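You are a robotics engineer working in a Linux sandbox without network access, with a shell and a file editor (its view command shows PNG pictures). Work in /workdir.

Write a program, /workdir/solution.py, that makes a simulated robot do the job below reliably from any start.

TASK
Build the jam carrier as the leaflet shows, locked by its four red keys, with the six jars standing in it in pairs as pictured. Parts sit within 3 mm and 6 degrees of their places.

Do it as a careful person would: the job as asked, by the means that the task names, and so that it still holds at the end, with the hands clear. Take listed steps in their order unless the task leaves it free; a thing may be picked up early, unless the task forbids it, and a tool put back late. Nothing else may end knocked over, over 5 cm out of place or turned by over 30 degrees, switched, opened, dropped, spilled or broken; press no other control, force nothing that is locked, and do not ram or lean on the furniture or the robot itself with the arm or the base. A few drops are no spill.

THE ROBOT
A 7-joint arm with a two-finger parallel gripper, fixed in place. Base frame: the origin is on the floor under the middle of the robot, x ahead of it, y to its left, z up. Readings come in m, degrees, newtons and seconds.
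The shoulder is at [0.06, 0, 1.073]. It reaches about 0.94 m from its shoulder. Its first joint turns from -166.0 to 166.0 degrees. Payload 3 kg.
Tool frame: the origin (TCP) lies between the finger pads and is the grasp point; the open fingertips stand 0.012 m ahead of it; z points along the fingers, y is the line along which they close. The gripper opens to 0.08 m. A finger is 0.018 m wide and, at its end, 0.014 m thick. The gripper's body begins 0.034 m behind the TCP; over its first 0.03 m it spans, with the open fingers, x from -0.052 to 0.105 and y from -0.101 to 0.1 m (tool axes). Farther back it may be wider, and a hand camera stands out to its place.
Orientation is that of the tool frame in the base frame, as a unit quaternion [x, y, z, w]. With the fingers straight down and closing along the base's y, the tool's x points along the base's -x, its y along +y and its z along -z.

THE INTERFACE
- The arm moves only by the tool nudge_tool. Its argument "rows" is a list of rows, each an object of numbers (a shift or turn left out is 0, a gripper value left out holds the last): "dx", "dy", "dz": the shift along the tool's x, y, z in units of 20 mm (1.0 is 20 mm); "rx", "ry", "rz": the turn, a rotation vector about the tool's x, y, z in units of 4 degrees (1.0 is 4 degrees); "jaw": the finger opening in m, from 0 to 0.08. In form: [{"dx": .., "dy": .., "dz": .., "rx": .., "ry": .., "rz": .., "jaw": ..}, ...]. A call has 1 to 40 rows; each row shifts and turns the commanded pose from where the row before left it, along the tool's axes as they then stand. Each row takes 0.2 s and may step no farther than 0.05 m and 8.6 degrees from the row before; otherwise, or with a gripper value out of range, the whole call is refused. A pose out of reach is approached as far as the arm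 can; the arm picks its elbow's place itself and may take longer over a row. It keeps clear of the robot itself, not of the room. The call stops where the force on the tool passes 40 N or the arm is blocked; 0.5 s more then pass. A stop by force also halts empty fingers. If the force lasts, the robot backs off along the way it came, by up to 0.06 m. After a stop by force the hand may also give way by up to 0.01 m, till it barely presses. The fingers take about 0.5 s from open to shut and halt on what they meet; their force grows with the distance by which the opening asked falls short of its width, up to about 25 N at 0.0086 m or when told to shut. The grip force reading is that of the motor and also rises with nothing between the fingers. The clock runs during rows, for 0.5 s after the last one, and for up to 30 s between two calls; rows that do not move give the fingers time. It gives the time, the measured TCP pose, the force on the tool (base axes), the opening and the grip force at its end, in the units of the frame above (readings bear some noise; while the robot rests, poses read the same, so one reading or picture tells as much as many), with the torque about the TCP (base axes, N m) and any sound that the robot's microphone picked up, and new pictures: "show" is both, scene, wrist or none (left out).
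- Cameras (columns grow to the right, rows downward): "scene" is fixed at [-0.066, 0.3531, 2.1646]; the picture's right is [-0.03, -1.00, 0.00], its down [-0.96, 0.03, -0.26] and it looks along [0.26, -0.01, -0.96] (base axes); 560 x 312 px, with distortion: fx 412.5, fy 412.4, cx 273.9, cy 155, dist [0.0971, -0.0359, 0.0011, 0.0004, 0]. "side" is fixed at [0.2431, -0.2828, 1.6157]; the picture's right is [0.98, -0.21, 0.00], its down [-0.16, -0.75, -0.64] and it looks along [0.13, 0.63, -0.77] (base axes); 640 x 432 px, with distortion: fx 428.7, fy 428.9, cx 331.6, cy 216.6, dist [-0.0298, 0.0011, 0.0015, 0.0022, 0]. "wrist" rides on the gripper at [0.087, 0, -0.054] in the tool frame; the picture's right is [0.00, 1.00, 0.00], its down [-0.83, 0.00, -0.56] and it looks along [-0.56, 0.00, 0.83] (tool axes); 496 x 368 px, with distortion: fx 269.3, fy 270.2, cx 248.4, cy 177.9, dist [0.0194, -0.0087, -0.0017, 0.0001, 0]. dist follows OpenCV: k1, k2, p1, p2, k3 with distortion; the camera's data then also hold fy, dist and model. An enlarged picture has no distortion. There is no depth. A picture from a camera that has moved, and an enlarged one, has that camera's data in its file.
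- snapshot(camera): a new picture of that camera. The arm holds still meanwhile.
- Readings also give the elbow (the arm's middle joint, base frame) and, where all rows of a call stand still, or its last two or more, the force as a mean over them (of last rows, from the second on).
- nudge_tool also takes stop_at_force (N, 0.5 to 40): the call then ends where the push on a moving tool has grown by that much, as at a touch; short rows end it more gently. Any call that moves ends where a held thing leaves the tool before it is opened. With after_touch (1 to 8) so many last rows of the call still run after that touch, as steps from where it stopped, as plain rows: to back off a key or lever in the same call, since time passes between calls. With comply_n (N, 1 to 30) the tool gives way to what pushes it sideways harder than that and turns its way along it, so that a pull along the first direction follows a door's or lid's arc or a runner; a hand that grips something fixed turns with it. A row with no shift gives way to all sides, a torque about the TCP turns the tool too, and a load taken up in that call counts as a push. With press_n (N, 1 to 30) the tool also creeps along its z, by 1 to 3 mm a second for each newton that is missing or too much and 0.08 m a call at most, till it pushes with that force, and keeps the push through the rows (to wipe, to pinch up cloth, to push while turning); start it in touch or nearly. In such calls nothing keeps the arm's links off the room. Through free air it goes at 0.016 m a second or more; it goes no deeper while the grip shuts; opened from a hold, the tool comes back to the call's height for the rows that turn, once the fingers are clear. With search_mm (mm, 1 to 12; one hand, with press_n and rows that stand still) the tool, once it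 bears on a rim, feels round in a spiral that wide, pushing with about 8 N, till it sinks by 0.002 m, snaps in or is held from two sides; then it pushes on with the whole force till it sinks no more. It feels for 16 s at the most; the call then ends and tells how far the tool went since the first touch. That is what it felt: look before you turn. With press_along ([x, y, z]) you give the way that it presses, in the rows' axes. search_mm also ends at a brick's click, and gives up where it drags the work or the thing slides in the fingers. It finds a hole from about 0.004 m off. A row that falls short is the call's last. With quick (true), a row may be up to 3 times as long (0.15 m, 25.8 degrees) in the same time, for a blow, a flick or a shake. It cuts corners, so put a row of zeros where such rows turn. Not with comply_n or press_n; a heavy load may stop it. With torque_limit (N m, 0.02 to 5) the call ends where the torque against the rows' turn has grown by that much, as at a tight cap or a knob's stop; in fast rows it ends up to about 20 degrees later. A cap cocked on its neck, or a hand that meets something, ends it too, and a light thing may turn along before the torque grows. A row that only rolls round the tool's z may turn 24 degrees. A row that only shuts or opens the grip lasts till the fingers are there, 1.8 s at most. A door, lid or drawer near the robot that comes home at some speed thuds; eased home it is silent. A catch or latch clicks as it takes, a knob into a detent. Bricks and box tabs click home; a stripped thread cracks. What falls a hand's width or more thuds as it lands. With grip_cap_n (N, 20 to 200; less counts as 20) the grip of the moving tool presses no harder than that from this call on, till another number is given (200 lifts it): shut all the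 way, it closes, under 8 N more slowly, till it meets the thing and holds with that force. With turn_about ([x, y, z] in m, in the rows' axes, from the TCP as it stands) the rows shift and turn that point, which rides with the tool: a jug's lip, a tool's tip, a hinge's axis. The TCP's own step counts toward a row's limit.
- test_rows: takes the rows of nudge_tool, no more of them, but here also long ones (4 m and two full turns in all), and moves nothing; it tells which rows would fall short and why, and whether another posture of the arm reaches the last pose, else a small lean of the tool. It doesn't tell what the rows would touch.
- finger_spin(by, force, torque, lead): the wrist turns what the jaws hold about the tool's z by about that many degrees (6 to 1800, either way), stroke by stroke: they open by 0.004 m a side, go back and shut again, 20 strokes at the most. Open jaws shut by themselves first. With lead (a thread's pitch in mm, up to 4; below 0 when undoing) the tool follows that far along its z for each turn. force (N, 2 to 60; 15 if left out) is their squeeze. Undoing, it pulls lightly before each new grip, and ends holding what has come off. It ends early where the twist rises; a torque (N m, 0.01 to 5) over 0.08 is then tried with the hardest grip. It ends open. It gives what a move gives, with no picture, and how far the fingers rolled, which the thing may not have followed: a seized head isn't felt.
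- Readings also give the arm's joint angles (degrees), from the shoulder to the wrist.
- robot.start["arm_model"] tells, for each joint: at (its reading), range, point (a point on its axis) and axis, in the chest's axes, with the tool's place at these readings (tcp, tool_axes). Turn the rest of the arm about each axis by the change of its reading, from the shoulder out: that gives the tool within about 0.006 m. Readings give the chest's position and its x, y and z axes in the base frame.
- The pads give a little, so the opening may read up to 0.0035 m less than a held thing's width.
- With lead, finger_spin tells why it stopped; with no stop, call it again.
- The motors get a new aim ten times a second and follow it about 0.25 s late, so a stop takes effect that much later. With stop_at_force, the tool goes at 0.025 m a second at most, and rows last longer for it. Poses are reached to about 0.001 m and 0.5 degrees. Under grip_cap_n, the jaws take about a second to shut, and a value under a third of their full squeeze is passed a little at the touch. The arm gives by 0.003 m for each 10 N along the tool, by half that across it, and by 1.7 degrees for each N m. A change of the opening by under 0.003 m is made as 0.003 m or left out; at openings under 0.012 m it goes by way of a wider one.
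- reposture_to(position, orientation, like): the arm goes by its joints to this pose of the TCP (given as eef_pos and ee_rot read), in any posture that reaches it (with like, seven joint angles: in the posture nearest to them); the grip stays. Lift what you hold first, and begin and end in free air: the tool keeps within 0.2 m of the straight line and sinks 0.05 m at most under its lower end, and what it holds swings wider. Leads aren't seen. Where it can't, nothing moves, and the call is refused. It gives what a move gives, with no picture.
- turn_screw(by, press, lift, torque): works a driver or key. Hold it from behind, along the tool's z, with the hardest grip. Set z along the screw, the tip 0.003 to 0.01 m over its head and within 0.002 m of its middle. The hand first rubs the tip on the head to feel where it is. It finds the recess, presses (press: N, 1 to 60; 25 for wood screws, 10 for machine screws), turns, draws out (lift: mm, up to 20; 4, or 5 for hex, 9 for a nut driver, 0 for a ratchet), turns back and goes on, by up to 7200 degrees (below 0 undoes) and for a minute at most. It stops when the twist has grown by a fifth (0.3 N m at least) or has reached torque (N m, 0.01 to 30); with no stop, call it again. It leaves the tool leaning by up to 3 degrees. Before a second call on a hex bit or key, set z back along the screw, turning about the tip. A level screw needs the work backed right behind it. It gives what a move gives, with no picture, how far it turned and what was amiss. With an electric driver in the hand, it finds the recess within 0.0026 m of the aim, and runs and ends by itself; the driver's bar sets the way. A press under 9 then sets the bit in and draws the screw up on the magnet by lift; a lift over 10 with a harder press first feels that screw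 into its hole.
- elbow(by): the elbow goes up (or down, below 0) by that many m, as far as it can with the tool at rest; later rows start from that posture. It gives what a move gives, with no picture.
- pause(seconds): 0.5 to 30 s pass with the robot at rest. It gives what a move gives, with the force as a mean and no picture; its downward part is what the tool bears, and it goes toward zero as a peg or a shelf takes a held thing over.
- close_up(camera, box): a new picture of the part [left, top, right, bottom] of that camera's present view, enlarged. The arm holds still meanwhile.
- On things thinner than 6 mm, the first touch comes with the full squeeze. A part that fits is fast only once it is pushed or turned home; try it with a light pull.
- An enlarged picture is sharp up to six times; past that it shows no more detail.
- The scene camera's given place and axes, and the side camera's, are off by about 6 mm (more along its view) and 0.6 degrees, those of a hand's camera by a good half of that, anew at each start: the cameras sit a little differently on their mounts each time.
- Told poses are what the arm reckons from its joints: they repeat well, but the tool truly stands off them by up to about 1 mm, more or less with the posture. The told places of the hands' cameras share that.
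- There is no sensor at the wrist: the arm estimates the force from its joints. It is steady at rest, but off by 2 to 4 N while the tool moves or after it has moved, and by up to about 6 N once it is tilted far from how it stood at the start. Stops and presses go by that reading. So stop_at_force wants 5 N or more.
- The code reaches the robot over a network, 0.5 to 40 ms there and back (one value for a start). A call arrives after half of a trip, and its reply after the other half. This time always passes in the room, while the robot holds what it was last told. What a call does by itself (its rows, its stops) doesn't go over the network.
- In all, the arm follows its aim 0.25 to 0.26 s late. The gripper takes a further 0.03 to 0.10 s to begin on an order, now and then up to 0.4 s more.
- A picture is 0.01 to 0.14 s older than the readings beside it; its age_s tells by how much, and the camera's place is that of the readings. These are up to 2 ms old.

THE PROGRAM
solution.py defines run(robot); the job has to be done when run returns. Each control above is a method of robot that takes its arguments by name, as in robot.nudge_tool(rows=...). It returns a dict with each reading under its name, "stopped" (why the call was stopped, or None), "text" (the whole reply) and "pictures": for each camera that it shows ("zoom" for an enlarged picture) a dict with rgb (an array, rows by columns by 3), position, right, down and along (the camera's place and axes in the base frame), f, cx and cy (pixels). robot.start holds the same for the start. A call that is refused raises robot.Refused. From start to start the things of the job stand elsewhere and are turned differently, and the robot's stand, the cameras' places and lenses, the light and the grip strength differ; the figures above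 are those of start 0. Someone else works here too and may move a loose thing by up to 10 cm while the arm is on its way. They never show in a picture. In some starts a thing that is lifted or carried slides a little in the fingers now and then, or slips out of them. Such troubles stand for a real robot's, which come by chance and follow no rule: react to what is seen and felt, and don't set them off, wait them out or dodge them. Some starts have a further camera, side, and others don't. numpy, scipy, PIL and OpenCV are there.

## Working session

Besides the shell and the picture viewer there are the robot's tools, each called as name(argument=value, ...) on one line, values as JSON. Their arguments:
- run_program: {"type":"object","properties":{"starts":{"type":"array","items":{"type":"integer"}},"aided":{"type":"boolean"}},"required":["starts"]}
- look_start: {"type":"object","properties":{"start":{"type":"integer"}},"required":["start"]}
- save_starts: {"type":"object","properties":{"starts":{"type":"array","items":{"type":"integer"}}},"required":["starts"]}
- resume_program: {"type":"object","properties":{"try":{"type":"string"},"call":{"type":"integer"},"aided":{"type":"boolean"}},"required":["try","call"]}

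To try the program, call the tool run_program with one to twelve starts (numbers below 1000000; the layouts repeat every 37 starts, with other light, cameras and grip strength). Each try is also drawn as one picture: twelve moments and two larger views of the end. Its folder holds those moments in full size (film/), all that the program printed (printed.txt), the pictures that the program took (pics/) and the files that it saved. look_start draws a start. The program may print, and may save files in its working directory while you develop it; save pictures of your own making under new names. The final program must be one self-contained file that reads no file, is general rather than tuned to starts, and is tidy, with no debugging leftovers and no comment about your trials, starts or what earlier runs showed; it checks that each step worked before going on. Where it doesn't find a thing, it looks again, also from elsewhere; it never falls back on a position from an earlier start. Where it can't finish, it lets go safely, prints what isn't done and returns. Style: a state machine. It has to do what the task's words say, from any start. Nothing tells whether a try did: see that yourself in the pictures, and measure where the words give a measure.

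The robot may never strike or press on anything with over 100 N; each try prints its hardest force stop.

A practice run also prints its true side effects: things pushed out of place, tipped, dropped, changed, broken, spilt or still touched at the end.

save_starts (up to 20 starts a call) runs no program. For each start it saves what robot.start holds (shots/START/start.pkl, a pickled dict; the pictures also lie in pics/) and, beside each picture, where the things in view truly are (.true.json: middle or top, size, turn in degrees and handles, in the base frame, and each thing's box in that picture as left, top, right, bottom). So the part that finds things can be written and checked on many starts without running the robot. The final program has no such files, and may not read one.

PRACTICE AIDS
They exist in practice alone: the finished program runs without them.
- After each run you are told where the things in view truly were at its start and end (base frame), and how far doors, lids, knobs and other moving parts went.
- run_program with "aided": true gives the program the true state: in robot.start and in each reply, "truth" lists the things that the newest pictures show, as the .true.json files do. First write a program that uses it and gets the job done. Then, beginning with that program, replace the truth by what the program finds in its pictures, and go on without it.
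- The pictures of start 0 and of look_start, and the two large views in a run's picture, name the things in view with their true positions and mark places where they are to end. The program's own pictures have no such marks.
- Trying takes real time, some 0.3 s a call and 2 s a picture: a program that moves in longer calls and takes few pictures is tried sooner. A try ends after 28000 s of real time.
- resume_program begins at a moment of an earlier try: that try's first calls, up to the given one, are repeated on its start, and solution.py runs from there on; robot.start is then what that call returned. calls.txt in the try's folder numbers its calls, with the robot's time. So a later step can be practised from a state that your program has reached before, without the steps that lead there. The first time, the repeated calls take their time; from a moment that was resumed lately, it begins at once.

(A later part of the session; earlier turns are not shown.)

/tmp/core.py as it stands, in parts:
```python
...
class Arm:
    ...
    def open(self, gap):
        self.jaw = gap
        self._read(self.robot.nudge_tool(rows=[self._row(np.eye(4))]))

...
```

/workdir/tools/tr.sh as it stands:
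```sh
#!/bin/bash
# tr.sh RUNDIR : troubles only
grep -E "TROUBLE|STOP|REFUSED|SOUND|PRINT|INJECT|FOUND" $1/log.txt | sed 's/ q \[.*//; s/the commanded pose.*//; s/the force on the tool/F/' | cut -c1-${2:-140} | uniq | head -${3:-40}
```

run_program(starts=[0,3,6,9,12,13,17])

```text
start 0: the program ran to its end; ended at 1170 s after 859 calls; force stops 0; side effects: none; picture: runs/028_start0/film.png
truly, at the start (base frame, m): carrier floor middle [0.348, 0.467, 0.752], turned -45.0 degrees; carrier end middle [0.205, 0.699, 0.827], turned -68.0 degrees; carrier side middle [0.082, 0.605, 0.771], turned -45.0 degrees; short divider middle [-0.025, 0.598, 0.766], turned -45.0 degrees; carrier end middle [0.251, 0.718, 0.827], turned -68.0 degrees; carrier side middle [0.11, 0.633, 0.771], turned -45.0 degrees; short divider middle [0.076, 0.498, 0.766], turned -45.0 degrees; long divider middle [0.054, 0.576, 0.769], turned -45.0 degrees; handle bar middle [0.263, 0.347, 0.748], turned 132.0 degrees; wooden key middle [0.444, 0.314, 0.759], turned -170.0 degrees; wooden key middle [0.481, 0.146, 0.763], turned -45.0 degrees; wooden key middle [0.397, 0.152, 0.759], turned 159.0 degrees; wooden key middle [0.488, 0.064, 0.759], turned 104.0 degrees; damson jam jar middle [0.735, 0.398, 0.777], turned 13.0 degrees; damson jam jar middle [0.511, 0.256, 0.777], turned -85.0 degrees; quince jam jar middle [0.638, 0.046, 0.777], turned -9.0 degrees
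truly, at the end (base frame, m): carrier floor middle [0.497, 0.482, 0.752], turned -35.0 degrees; carrier end middle [0.575, 0.427, 0.819], turned 55.0 degrees; carrier side middle [0.46, 0.43, 0.787], turned -35.0 degrees; short divider middle [0.522, 0.464, 0.782], turned 55.0 degrees; carrier end middle [0.419, 0.537, 0.82], turned -125.0 degrees; carrier side middle [0.534, 0.534, 0.787], turned 145.0 degrees; short divider middle [0.472, 0.5, 0.782], turned 54.0 degrees; long divider middle [0.496, 0.482, 0.779], turned -35.0 degrees; handle bar middle [0.498, 0.481, 0.876], turned -35.0 degrees; wooden key middle [0.408, 0.545, 0.763], turned -35.0 degrees; wooden key middle [0.409, 0.544, 0.883], turned 146.0 degrees; wooden key middle [0.586, 0.419, 0.882], turned -35.0 degrees; wooden key middle [0.586, 0.419, 0.763], turned 145.0 degrees; damson jam jar middle [0.529, 0.421, 0.801], turned -19.0 degrees; damson jam jar middle [0.566, 0.472, 0.801], turned -27.0 degrees; quince jam jar middle [0.517, 0.508, 0.801], turned 68.0 degrees
steps left 0 troubles 4

start 3: the program ran to its end; ended at 1493 s after 1077 calls; force stops 0; side effects: none; picture: runs/028_start3/film.png
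truly, at the start (base frame, m): carrier floor middle [0.624, -0.004, 0.752], turned 155.0 degrees; carrier end middle [0.736, 0.245, 0.827], turned -90.0 degrees; carrier side middle [0.517, 0.258, 0.771], turned -91.0 degrees; short divider middle [0.438, 0.331, 0.766], turned -91.0 degrees; carrier end middle [0.786, 0.246, 0.827], turned -90.0 degrees; carrier side middle [0.557, 0.258, 0.771], turned -91.0 degrees; short divider middle [0.435, 0.189, 0.766], turned -91.0 degrees; long divider middle [0.477, 0.259, 0.769], turned -91.0 degrees; handle bar middle [0.417, -0.08, 0.748], turned -92.0 degrees; wooden key middle [0.44, -0.275, 0.763], turned -90.0 degrees; wooden key middle [0.54, -0.197, 0.759], turned 30.0 degrees; wooden key middle [0.486, -0.487, 0.759], turned -126.0 degrees; wooden key middle [0.534, -0.575, 0.759], turned -164.0 degrees; damson jam jar middle [0.73, -0.345, 0.777], turned 177.0 degrees; damson jam jar middle [0.507, -0.255, 0.777], turned 169.0 degrees; quince jam jar middle [0.557, -0.497, 0.777], turned -127.0 degrees
truly, at the end (base frame, m): carrier floor middle [0.682, -0.06, 0.752], turned 106.0 degrees; carrier end middle [0.707, -0.151, 0.82], turned 16.0 degrees; carrier side middle [0.62, -0.078, 0.787], turned 106.0 degrees; short divider middle [0.691, -0.089, 0.782], turned -164.0 degrees; carrier end middle [0.656, 0.032, 0.819], turned 16.0 degrees; carrier side middle [0.744, -0.043, 0.787], turned 106.0 degrees; short divider middle [0.674, -0.031, 0.782], turned -164.0 degrees; long divider middle [0.683, -0.061, 0.779], turned 106.0 degrees; handle bar middle [0.682, -0.06, 0.876], turned 106.0 degrees; wooden key middle [0.652, 0.045, 0.882], turned 107.0 degrees; wooden key middle [0.712, -0.165, 0.883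], turned 106.0 degrees; wooden key middle [0.711, -0.165, 0.763], turned 106.0 degrees; wooden key middle [0.652, 0.044, 0.763], turned 105.0 degrees; damson jam jar middle [0.668, -0.128, 0.801], turned 78.0 degrees; damson jam jar middle [0.729, -0.111, 0.801], turned 151.0 degrees; quince jam jar middle [0.65, -0.068, 0.801], turned 46.0 degrees
steps left 0 troubles 8

start 6: the program ran to its end; ended at 1804 s after 1293 calls; force stops 0; side effects: none; picture: runs/028_start6/film.png
truly, at the start (base frame, m): carrier floor middle [0.304, 0.483, 0.752], turned -42.0 degrees; carrier end middle [0.174, 0.718, 0.827], turned -27.0 degrees; carrier side middle [0.02, 0.598, 0.771], turned -49.0 degrees; short divider middle [-0.087, 0.6, 0.766], turned -49.0 degrees; carrier end middle [0.197, 0.763, 0.827], turned -27.0 degrees; carrier side middle [0.05, 0.624, 0.771], turned -49.0 degrees; short divider middle [0.006, 0.492, 0.766], turned -49.0 degrees; long divider middle [-0.01, 0.572, 0.769], turned -49.0 degrees; handle bar middle [0.216, 0.359, 0.748], turned 115.0 degrees; wooden key middle [0.397, 0.246, 0.762], turned -53.0 degrees; wooden key middle [0.485, 0.224, 0.759], turned 30.0 degrees; wooden key middle [0.448, 0.132, 0.763], turned -53.0 degrees; wooden key middle [0.642, 0.105, 0.759], turned 80.0 degrees; damson jam jar middle [0.72, 0.401, 0.777], turned -89.0 degrees; damson jam jar middle [0.494, 0.338, 0.777], turned 84.0 degrees; quince jam jar middle [0.673, 0.28, 0.777], turned 116.0 degrees
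truly, at the end (base frame, m): carrier floor middle [0.358, 0.542, 0.752], turned -32.0 degrees; carrier end middle [0.439, 0.492, 0.819], turned 58.0 degrees; carrier side middle [0.325, 0.488, 0.787], turned 148.0 degrees; short divider middle [0.384, 0.527, 0.782], turned 58.0 degrees; carrier end middle [0.277, 0.593, 0.819], turned -122.0 degrees; carrier side middle [0.392, 0.597, 0.787], turned -32.0 degrees; short divider middle [0.332, 0.559, 0.782], turned 58.0 degrees; long divider middle [0.358, 0.543, 0.779], turned -32.0 degrees; handle bar middle [0.358, 0.543, 0.875], turned 148.0 degrees; wooden key middle [0.451, 0.485, 0.882], turned -32.0 degrees; wooden key middle [0.265, 0.6, 0.882], turned -32.0 degrees; wooden key middle [0.265, 0.6, 0.763], turned 148.0 degrees; wooden key middle [0.451, 0.485, 0.763], turned -32.0 degrees; damson jam jar middle [0.394, 0.483, 0.801], turned 49.0 degrees; damson jam jar middle [0.427, 0.537, 0.801], turned 6.0 degrees; quince jam jar middle [0.34, 0.516, 0.801], turned -96.0 degrees
steps left 0 troubles 11

start 9: the program ran to its end; ended at 1302 s after 971 calls; force stops 0; side effects: none; picture: runs/028_start9/film.png
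truly, at the start (base frame, m): carrier floor middle [0.446, 0.519, 0.752], turned 107.0 degrees; carrier end middle [0.239, 0.775, 0.827], turned -56.0 degrees; carrier side middle [0.125, 0.67, 0.771], turned -54.0 degrees; short divider middle [0.018, 0.681, 0.766], turned -54.0 degrees; carrier end middle [0.281, 0.802, 0.827], turned -56.0 degrees; carrier side middle [0.157, 0.694, 0.771], turned -54.0 degrees; short divider middle [0.101, 0.566, 0.766], turned -54.0 degrees; long divider middle [0.092, 0.647, 0.769], turned -54.0 degrees; handle bar middle [0.265, 0.346, 0.748], turned -45.0 degrees; wooden key middle [0.401, 0.243, 0.759], turned -108.0 degrees; wooden key middle [0.495, 0.191, 0.763], turned -47.0 degrees; wooden key middle [0.571, 0.181, 0.759], turned -36.0 degrees; wooden key middle [0.614, 0.048, 0.759], turned -32.0 degrees; damson jam jar middle [0.786, 0.376, 0.777], turned -46.0 degrees; damson jam jar middle [0.558, 0.292, 0.777], turned 52.0 degrees; quince jam jar middle [0.681, 0.181, 0.777], turned -54.0 degrees
truly, at the end (base frame, m): carrier floor middle [0.481, 0.541, 0.752], turned 146.0 degrees; carrier end middle [0.559, 0.489, 0.82], turned -124.0 degrees; carrier side middle [0.445, 0.488, 0.787], turned -34.0 degrees; short divider middle [0.505, 0.524, 0.782], turned -124.0 degrees; carrier end middle [0.401, 0.594, 0.819], turned -124.0 degrees; carrier side middle [0.516, 0.595, 0.787], turned 146.0 degrees; short divider middle [0.454, 0.558, 0.782], turned 57.0 degrees; long divider middle [0.48, 0.541, 0.779], turned 146.0 degrees; handle bar middle [0.48, 0.542, 0.876], turned -33.0 degrees; wooden key middle [0.571, 0.481, 0.763], turned 146.0 degrees; wooden key middle [0.57, 0.482, 0.883], turned -34.0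 degrees; wooden key middle [0.389, 0.602, 0.882], turned 146.0 degrees; wooden key middle [0.39, 0.602, 0.763], turned -34.0 degrees; damson jam jar middle [0.513, 0.482, 0.801], turned -66.0 degrees; damson jam jar middle [0.55, 0.533, 0.801], turned -168.0 degrees; quince jam jar middle [0.499, 0.568, 0.801], turned 90.0 degrees
steps left 0 troubles 7

start 12: the program ran to its end; ended at 1394 s after 871 calls; force stops 0; side effects: none; picture: runs/028_start12/film.png
truly, at the start (base frame, m): carrier floor middle [0.422, 0.559, 0.752], turned 147.0 degrees; carrier end middle [0.265, 0.756, 0.827], turned -38.0 degrees; carrier side middle [0.152, 0.701, 0.771], turned -45.0 degrees; short divider middle [0.045, 0.695, 0.766], turned -45.0 degrees; carrier end middle [0.295, 0.796, 0.827], turned -38.0 degrees; carrier side middle [0.18, 0.729, 0.771], turned -45.0 degrees; short divider middle [0.145, 0.594, 0.766], turned -45.0 degrees; long divider middle [0.124, 0.673, 0.769], turned -45.0 degrees; handle bar middle [0.325, 0.452, 0.748], turned -37.0 degrees; wooden key middle [0.482, 0.33, 0.759], turned 143.0 degrees; wooden key middle [0.628, 0.221, 0.759], turned -35.0 degrees; wooden key middle [0.518, 0.167, 0.759], turned -172.0 degrees; wooden key middle [0.595, 0.09, 0.759], turned 114.0 degrees; damson jam jar middle [0.76, 0.386, 0.777], turned -149.0 degrees; damson jam jar middle [0.598, 0.341, 0.777], turned 5.0 degrees; quince jam jar middle [0.739, 0.132, 0.777], turned -19.0 degrees
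truly, at the end (base frame, m): carrier floor middle [0.543, 0.52, 0.752], turned 137.0 degrees; carrier end middle [0.612, 0.454, 0.819], turned 47.0 degrees; carrier side middle [0.499, 0.473, 0.787], turned -43.0 degrees; short divider middle [0.565, 0.5, 0.782], turned -141.0 degrees; carrier end middle [0.474, 0.585, 0.819], turned -133.0 degrees; carrier side middle [0.586, 0.566, 0.787], turned -43.0 degrees; short divider middle [0.521, 0.541, 0.782], turned -137.0 degrees; long divider middle [0.543, 0.521, 0.779], turned -43.0 degrees; handle bar middle [0.325, 0.452, 0.748], turned -37.0 degrees; wooden key middle [0.482, 0.33, 0.759], turned 143.0 degrees; wooden key middle [0.622, 0.446, 0.763], turned 137.0 degrees; wooden key middle [0.464, 0.594, 0.763], turned 137.0 degrees; wooden key middle [0.595, 0.09, 0.759], turned 114.0 degrees; damson jam jar middle [0.566, 0.452, 0.801], turned -118.0 degrees; damson jam jar middle [0.611, 0.5, 0.801], turned 129.0 degrees; quince jam jar middle [0.517, 0.499, 0.801], turned -77.0 degrees
Stopped because the tomato jar is not where it was. Not done: tomato jar, tomato jar, key, key, bar
steps left 4 troubles 11

start 13: the program ran to its end; ended at 1361 s after 972 calls; force stops 0; side effects: none; picture: runs/028_start13/film.png
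truly, at the start (base frame, m): carrier floor middle [0.481, 0.481, 0.752], turned 66.0 degrees; carrier end middle [0.356, 0.686, 0.827], turned -41.0 degrees; carrier side middle [0.196, 0.583, 0.771], turned -48.0 degrees; short divider middle [0.089, 0.582, 0.766], turned -48.0 degrees; carrier end middle [0.389, 0.723, 0.827], turned -41.0 degrees; carrier side middle [0.225, 0.61, 0.771], turned -48.0 degrees; short divider middle [0.184, 0.477, 0.766], turned -48.0 degrees; long divider middle [0.166, 0.556, 0.769], turned -48.0 degrees; handle bar middle [0.37, 0.332, 0.748], turned -40.0 degrees; wooden key middle [0.552, 0.239, 0.759], turned 172.0 degrees; wooden key middle [0.501, 0.22, 0.759], turned -49.0 degrees; wooden key middle [0.612, 0.081, 0.763], turned -45.0 degrees; wooden key middle [0.683, 0.048, 0.763], turned -45.0 degrees; damson jam jar middle [0.697, 0.262, 0.777], turned 12.0 degrees; damson jam jar middle [0.559, 0.316, 0.777], turned 31.0 degrees; quince jam jar middle [0.717, -0.022, 0.777], turned 93.0 degrees
truly, at the end (base frame, m): carrier floor middle [0.539, 0.459, 0.752], turned 145.0 degrees; carrier end middle [0.617, 0.405, 0.82], turned 55.0 degrees; carrier side middle [0.503, 0.406, 0.787], turned -35.0 degrees; short divider middle [0.564, 0.441, 0.782], turned 55.0 degrees; carrier end middle [0.461, 0.513, 0.82], turned -125.0 degrees; carrier side middle [0.575, 0.511, 0.787], turned 145.0 degrees; short divider middle [0.514, 0.476, 0.782], turned 55.0 degrees; long divider middle [0.539, 0.458, 0.779], turned 145.0 degrees; handle bar middle [0.54, 0.458, 0.876], turned -35.0 degrees; wooden key middle [0.629, 0.397, 0.763], turned -35.0 degrees; wooden key middle [0.449, 0.521, 0.763], turned -34.0 degrees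; wooden key middle [0.45, 0.521, 0.883], turned 146.0 degrees; wooden key middle [0.629, 0.397, 0.883], turned -35.0 degrees; damson jam jar middle [0.608, 0.45, 0.801], turned 0.0 degrees; damson jam jar middle [0.573, 0.398, 0.801], turned 97.0 degrees; quince jam jar middle [0.558, 0.484, 0.801], turned 81.0 degrees
steps left 0 troubles 6

start 17: the program ran to its end; ended at 1219 s after 760 calls; force stops 0; side effects: none; picture: runs/028_start17/film.png
truly, at the start (base frame, m): carrier floor middle [0.413, 0.491, 0.752], turned 49.0 degrees; carrier end middle [0.277, 0.791, 0.827], turned -34.0 degrees; carrier side middle [0.16, 0.634, 0.771], turned -48.0 degrees; short divider middle [0.053, 0.633, 0.766], turned -48.0 degrees; carrier end middle [0.305, 0.832, 0.827], turned -34.0 degrees; carrier side middle [0.19, 0.661, 0.771], turned -48.0 degrees; short divider middle [0.149, 0.528, 0.766], turned -48.0 degrees; long divider middle [0.131, 0.607, 0.769], turned -48.0 degrees; handle bar middle [0.277, 0.34, 0.748], turned -43.0 degrees; wooden key middle [0.625, 0.284, 0.759], turned -21.0 degrees; wooden key middle [0.55, 0.216, 0.759], turned 22.0 degrees; wooden key middle [0.453, 0.157, 0.759], turned 133.0 degrees; wooden key middle [0.658, 0.062, 0.759], turned 31.0 degrees; damson jam jar middle [0.687, 0.329, 0.777], turned -141.0 degrees; damson jam jar middle [0.487, 0.32, 0.777], turned 125.0 degrees; quince jam jar middle [0.678, 0.132, 0.777], turned -132.0 degrees
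truly, at the end (base frame, m): carrier floor middle [0.486, 0.539, 0.752], turned -30.0 degrees; carrier end middle [0.403, 0.587, 0.819], turned -120.0 degrees; carrier side middle [0.518, 0.595, 0.787], turned 150.0 degrees; short divider middle [0.459, 0.555, 0.782], turned 60.0 degrees; carrier end middle [0.569, 0.491, 0.819], turned 60.0 degrees; carrier side middle [0.454, 0.484, 0.787], turned -30.0 degrees; short divider middle [0.513, 0.524, 0.782], turned 60.0 degrees; long divider middle [0.486, 0.54, 0.779], turned -30.0 degrees; handle bar middle [0.277, 0.34, 0.748], turned -43.0 degrees; wooden key middle [0.625, 0.284, 0.759], turned -21.0 degrees; wooden key middle [0.55, 0.216, 0.759], turned 22.0 degrees; wooden key middle [0.392, 0.594, 0.763], turned 150.0 degrees; wooden key middle [0.58, 0.485, 0.763], turned 150.0 degrees; damson jam jar middle [0.687, 0.329, 0.777], turned -141.0 degrees; damson jam jar middle [0.487, 0.32, 0.777], turned 125.0 degrees; quince jam jar middle [0.468, 0.512, 0.801], turned 148.0 degrees
Stopped because the quince jar is not where it was. Not done: quince jar, damson jar, damson jar, tomato jar, tomato jar, key, key, bar
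steps left 7 troubles 10
```

```bash
cd /workdir; for s in 0 3 6 9 13 12 17; do echo "--- $s"; tools/tr.sh runs/028_start$s 130 200 | grep -v REFUSED | awk '/INJECT|TROUBLE/{p=1} p' | grep -v "let go on purpose" | sed 's/array(//g; s/FOUND/F/' | awk '{k=$1; if(k=="F"&&last=="F"){next}; last=k; print}' | head -34; done
```

```text
--- 0
INJECT bar lowest 33 in carrier [-264.7 129. 51.1] gap 0.0
F bar [188, 189, 190] ([581.6, 232.3, 748.4]), 'up', [0., -0., 1.]))
TROUBLE the bar is turned another way than it seemed call 596 pic 196
INJECT key lowest 25 in carrier [-158.5 148. 44.4] gap 0.0
F key [220, 221, 222] ([530.1, 256.1, 758.4]), 'up', [-0., -0., 1.]))
INJECT key lowest 96 in carrier [179.6 79.8 114.] gap 0.0
F key [240, 241, 242] ([340.8, 492.6, 747.2]), 'up', [0., 1., -0.]))
STOP nudge_tool stopped in row 6: F changed by as much as was asked; 
F key [253, 254] ([275.7, 440.5, 747.9]), 'up', [0., 1., -0.]))
--- 3
INJECT key lowest 90 in carrier [-186.2 96.5 109.7] gap 0.0
F key [53, 54, 55] ([580.6, -325.4, 748.1]), 'up', [0., 1., -0.]))
TROUBLE the quince jar is not where it was call 175 pic 57
F quince jar [58, 59, 60] ([652.9, -510.4, 776.8]), 'up', [-0., -0., 1.]))
STOP reposture_to the held thing left the tool; 
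TROUBLE the arm was stopped on its way: the held thing left the tool; 
F short divider [140, 141, 142] ([637.4, 260.2, 741.8]), 'up', [0., 1., 0.]))
SOUND ['heard: thud']
INJECT damson jar lowest 117 in carrier [-49.9 102.9 154.2] gap 0.0
F damson jar [189, 190, 191] ([573.6, -176. , 777.1]), 'up', [-0., 0., 1.]))
STOP nudge_tool stopped in row 7: the held thing left the tool; 
TROUBLE the damson jar is not in the fingers call 672 pic 198
F damson jar [199, 200, 201] ([574.3, -176.7, 777.]), 'up', [-0., -0., 1.]))
TROUBLE the damson jar is not where it was call 693 pic 207
F damson jar [208, 209, 210] ([573.9, -176.3, 777.7]), 'up', [-0., -0., 1.]))
INJECT damson jar lowest 36 in carrier [-286.9 31. 73.] gap 0.0
F damson jar [227, 228] ([732.8, -357.1, 776.9]), 'up', [-0., 0., 1.]))
INJECT key lowest 25 in carrier [-190.6 149.2 44.5] gap 0.0
F key [281, 282, 283] ([598.5, -214.4, 747.8]), 'up', [-1., -0., 0.]))
STOP nudge_tool stopped in row 6: F changed by as much as was asked; 
F key [302, 303] ([574.4, -260.3, 748.1]), 'up', [-1., -0., -0.]))
--- 6
INJECT key lowest 99 in carrier [-231.5 41.7 118.] gap 0.0
F key [47, 48, 49] ([535.2, 373. , 748.]), 'up', [-1., -0., -0.]))
INJECT key lowest 60 in carrier [-186.8 279.6 79.9] gap 0.0
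F key [87, 88, 89] ([396.1, 215.1, 770.5]), 'up', [1. , 0.2, 0.1]))
TROUBLE the key is not where it was call 369 pic 114
F key [115, 116, 117] ([402.4, 302.6, 758.9]), 'up', [0., -0., -1.]))
SOUND ['heard: thud']
INJECT quince jar lowest 184 in carrier [-121.9 -20. 220.9] gap 0.0
F quince jar [171, 172, 173] ([501.2, 478.8, 777.]), 'up', [-0., 0., 1.]))
INJECT quince jar lowest 26 in carrier [-288.3 49.2 65.7] gap 0.0
F quince jar [197, 198, 199] ([586.8, 353.3, 776.7]), 'up', [0., 0., 1.]))
TROUBLE the damson jar is not where it was call 746 pic 224
F damson jar [225, 226] ([632.9, 419.9, 776.9]), 'up', [0., 0., 1.]))
INJECT damson jar lowest 20 in carrier [-297.5 -41.6 56.7] gap 0.0
F damson jar [234, 235, 236] ([632.7, 419.5, 777.]), 'up', [0., 0., 1.]))
INJECT tomato jar lowest 124 in carrier [11. -33.7 160.9] gap 0.0
F tomato jar [254, 255, 256] ([378. , 567.5, 874.9]), 'up', [-0., 0., 1.]))
STOP nudge_tool stopped in row 6: the held thing left the tool; 
TROUBLE the arm was stopped on its way: stopped in row 6: the held thing left the tool; 
F tomato jar [265, 266, 267] ([267.6, 468.9, 765.8]), 'up', [-1., 0., -0.]))
INJECT tomato jar lowest 25 in carrier [-268.2 95.8 65.] gap 0.0
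F tomato jar [291, 292, 293] ([592.7, 274.9, 777.1]), 'up', [0., -0., 1.]))
STOP nudge_tool stopped in row 8: the held thing left the tool; 
TROUBLE the arm was stopped on its way: stopped in row 8: the held thing left the tool; 
F key [351, 352, 353] ([457. , 289.8, 747.7]), 'up', [-0., 1., -0.]))
STOP nudge_tool stopped in row 4: F changed by as much as was asked; 
F key [364, 365] ([474.2, 314.5, 748.8]), 'up', [0., 1., -0.]))
--- 9
INJECT key lowest 65 in carrier [175.2 74.9 84.2] gap 0.0
F key [56, 57, 58] ([257.4, 561.3, 747.5]), 'up', [-1., 0., 0.]))
STOP nudge_tool stopped in row 6: F changed by as much as was asked; 
F key [69, 70] ([349.9, 414.1, 748.2]), 'up', [-1., 0., 0.]))
TROUBLE the damson jar is not where it was call 515 pic 157
F damson jar [158, 159, 160] ([544. , 224.7, 776.7]), 'up', [-0., 0., 1.]))
INJECT damson jar lowest 26 in carrier [-106.7 182. 65.3] gap 0.0
F damson jar [169, 170, 171] ([495.2, 340.4, 776.5]), 'up', [-0., -0., 1.]))
INJECT damson jar lowest 23 in carrier [-346.5 -32.1 59.] gap 0.0
F damson jar [188, 189] ([786.7, 375.7, 776.4]), 'up', [0., -0., 1.]))
INJECT tomato jar lowest 20 in carrier [-279.7 186.7 56.8] gap 0.0
F tomato jar [206, 207, 208] ([609. , 230.1, 776.4]), 'up', [-0., -0., 1.]))
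INJECT key lowest 26 in carrier [-252.4 107. 45.3] gap 0.0
F key [252, 253, 254] ([596.6, 281.1, 747.4]), 'up', [-1., 0., -0.]))
INJECT key lowest 25 in carrier [-120.8 178.8 43.4] gap 0.0
F key [278, 279, 280] ([508.9, 284.1, 747.7]), 'up', [-1., 0., -0.]))
--- 13
INJECT key lowest 41 in carrier [49.5 138.1 61.6] gap 0.0
F key [80, 81, 82] ([457.2, 307.2, 746.8]), 'up', [-1., 0., 0.]))
STOP nudge_tool stopped in row 7: the held thing left the tool; 
TROUBLE the quince jar is not in the fingers call 520 pic 161
F quince jar [162, 163, 164] ([719.9, -24.7, 775.7]), 'up', [0., 0., 1.]))
INJECT tomato jar lowest 29 in carrier [-324.3 147.2 72.9] gap 0.0
F tomato jar [218, 219, 220] ([742.4, 164.6, 775.2]), 'up', [-0., 0., 1.]))
INJECT bar lowest 26 in carrier [501.1 6.6 32.9] gap 0.0
F bar [237, 238] ([124. , 739.9, 746.]), 'up', [0., 0., 1.]))
INJECT key lowest 26 in carrier [-353.7 255.8 45.7] gap 0.0
F key [263, 264, 265] ([688.2, 62.5, 746.5]), 'up', [-1., -0., -0.]))
INJECT key lowest 34 in carrier [-274.4 270. 52.] gap 0.0
F key [290, 291, 292] ([610.6, 80.6, 762.2]), 'up', [0., -0., 1.]))
--- 12
INJECT key lowest 65 in carrier [-275.2 174.7 83.3] gap 0.0
F key [61, 62, 63] ([657.9, 188.3, 748.]), 'up', [-1., 0., 0.]))
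TROUBLE the key is not where it was call 198 pic 65
F key [66, 67, 68] ([663.7, 257.6, 759.2]), 'up', [0., -0., -1.]))
INJECT damson jar lowest 146 in carrier [-30. 59. 183.2] gap 0.0
SOUND ['heard: thud']
INJECT tomato jar lowest 184 in carrier [-47. -13.9 220.6] gap 0.0
F tomato jar [222, 223] ([665.1, 420.5, 766.1]), 'up', [-1., -0., -0.]))
TROUBLE the tomato jar is not where it was call 742 pic 229
F tomato jar [230, 231] ([656.8, 417.4, 782.7]), 'up', [-0.5, -0.5, -0.7]))
TROUBLE the tomato jar is not where it was call 760 pic 236
F tomato jar [237, 238] ([658. , 418.8, 779.4]), 'up', [-0.3, 0.7, -0.7]))
TROUBLE the tomato jar is not where it was call 779 pic 244
F tomato jar [245, 246] ([657.7, 418.4, 779.8]), 'up', [-0.6, -0.5, -0.7]))
TROUBLE the tomato jar is not where it was call 798 pic 252
F tomato jar [253, 254] ([657.5, 418.6, 780.1]), 'up', [-0.7, -0.2, -0.7]))
TROUBLE the tomato jar is not where it was call 817 pic 260
F tomato jar [261, 262] ([657.9, 418.8, 779.]), 'up', [-0.7, -0.3, -0.7]))
TROUBLE the tomato jar is not where it was call 835 pic 267
F tomato jar [268, 269] ([662.7, 427.8, 765.8]), 'up', [-1., 0., 0.]))
TROUBLE the tomato jar is not where it was call 854 pic 275
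F tomato jar [276, 277] ([657.2, 418.6, 779.9]), 'up', [0.7, -0.2, -0.7]))
PRINT Stopped because the tomato jar is not where it was. Not done: tomato jar, tomato jar, key, key, bar
--- 17
INJECT key lowest 64 in carrier [-165.6 -57. 83.3] gap 0.0
F key [61, 62, 63] ([287.1, 479.3, 747.1]), 'up', [-1., -0., 0.]))
TROUBLE the quince jar is not where it was call 553 pic 157
F quince jar [158, 159, 160] ([750.7, 153.5, 776.4]), 'up', [-0., -0., 1.]))
INJECT quince jar lowest 117 in carrier [203.9 -11.8 156.4] gap 0.0
F quince jar [178, 179] ([711.9, 530.6, 775.8]), 'up', [-0.8, -0.5, -0.3]))
TROUBLE the quince jar is not where it was call 629 pic 185
F quince jar [186, 187] ([702.9, 530.4, 765.3]), 'up', [-1., -0., -0.]))
TROUBLE the quince jar is not where it was call 648 pic 193
F quince jar [194, 195] ([706.4, 528.4, 765.6]), 'up', [-1., -0., 0.]))
TROUBLE the quince jar is not where it was call 667 pic 201
F quince jar [202, 203] ([705. , 529.1, 765.7]), 'up', [-1., -0., 0.]))
TROUBLE the quince jar is not where it was call 686 pic 209
F quince jar [210, 211] ([702.2, 530.4, 765.8]), 'up', [-1., -0., 0.]))
TROUBLE the quince jar is not where it was call 705 pic 217
F quince jar [218, 219] ([702. , 530.7, 765.1]), 'up', [-1., 0., -0.]))
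TROUBLE the quince jar is not where it was call 724 pic 225
F quince jar [226, 227] ([715.7, 526.3, 765.2]), 'up', [-1., 0., -0.]))
TROUBLE the quince jar is not where it was call 743 pic 233
F quince jar [234, 235] ([703.1, 530.2, 765.8]), 'up', [-1., -0., 0.]))
PRINT Stopped because the quince jar is not where it was. Not done: quince jar, damson jar, damson jar, tomato jar, tomato jar, ke
```

```bash
cd /workdir && python -c "
from PIL import Image
ims=[Image.open(f'runs/028_start{s}/film.png').crop((640,590,1280,1000)) for s in (0,3,6,9,12,17)]
m=Image.new('RGB',(1920,820))
for k,i in enumerate(ims): m.paste(i,(640*(k%3),410*(k//3)))
m.save('pics/m.png')"
```

```text
(no output)
```

View /workdir/pics/m.png

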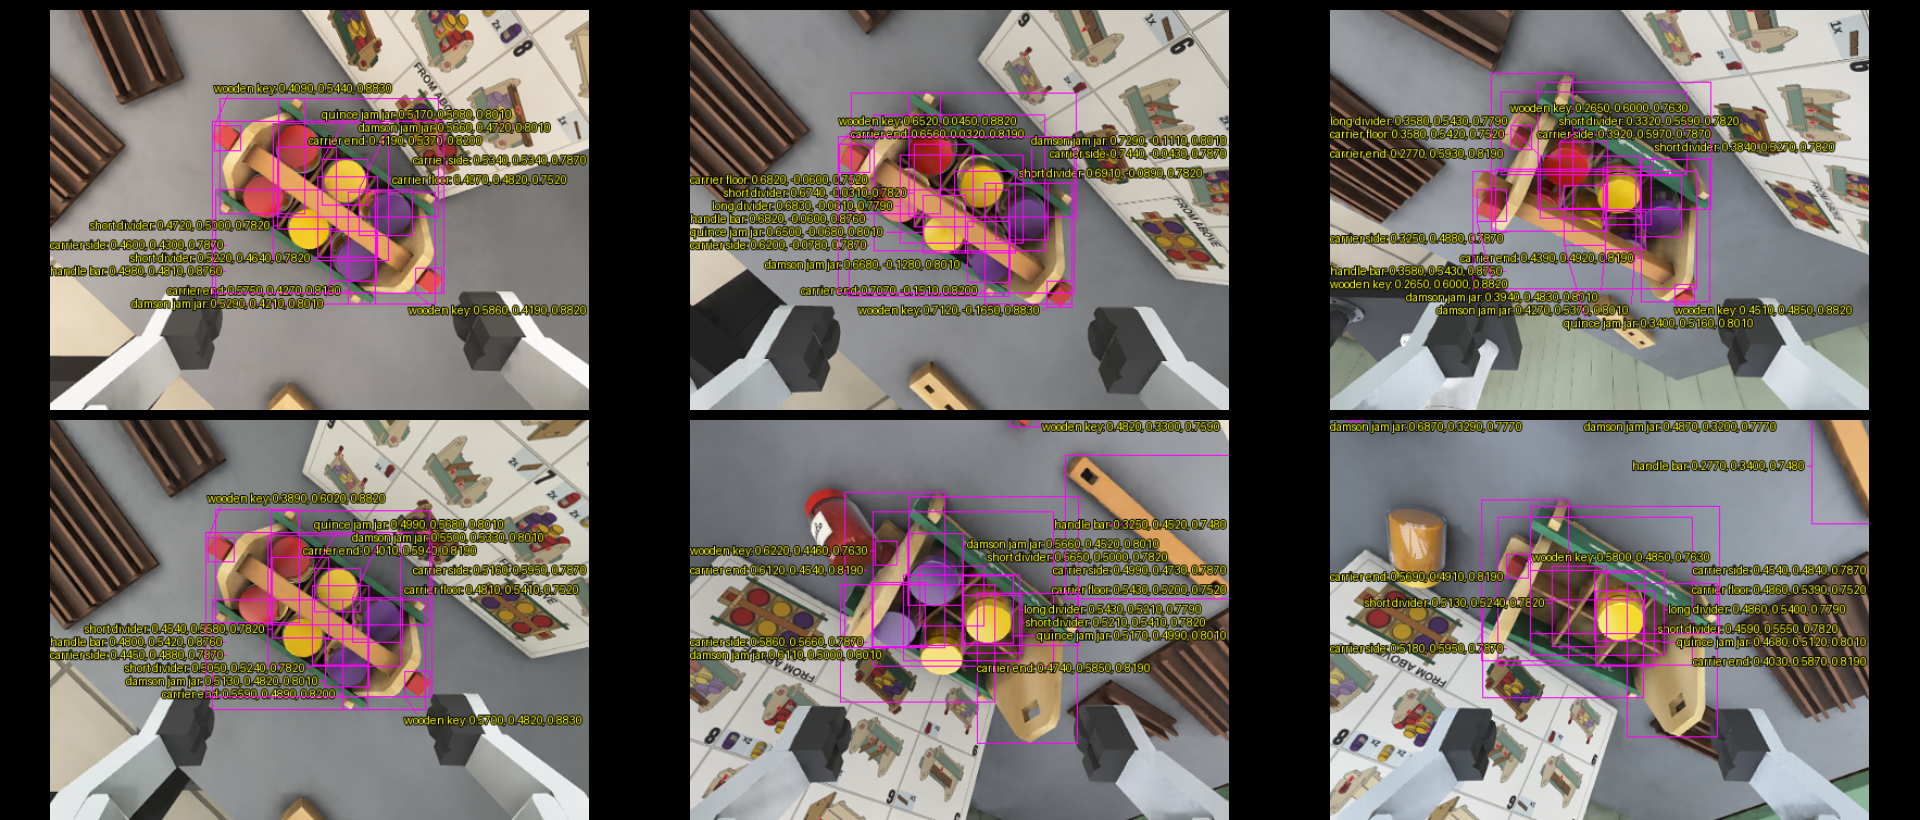

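```bash
cd /workdir && wc -l src/*.py && ls runs | tail -30
```

```text
   289 src/a_geometry.py
   376 src/b_vision.py
   279 src/c_arm.py
   255 src/d_world.py
   499 src/e_plan.py
   731 src/f_job.py
  2429 total
022_start11
022_start14
022_start15
022_start3
022_start7
022_start8
023_start10
023_start11
023_start14
023_start15
023_start16
023_start7
023_start8
024_start7
025_start1
025_start18
025_start2
025_start4
025_start5
025_start6
025_start9
026_start6
027_start9
028_start0
028_start12
028_start13
028_start17
028_start3
028_start6
028_start9
```

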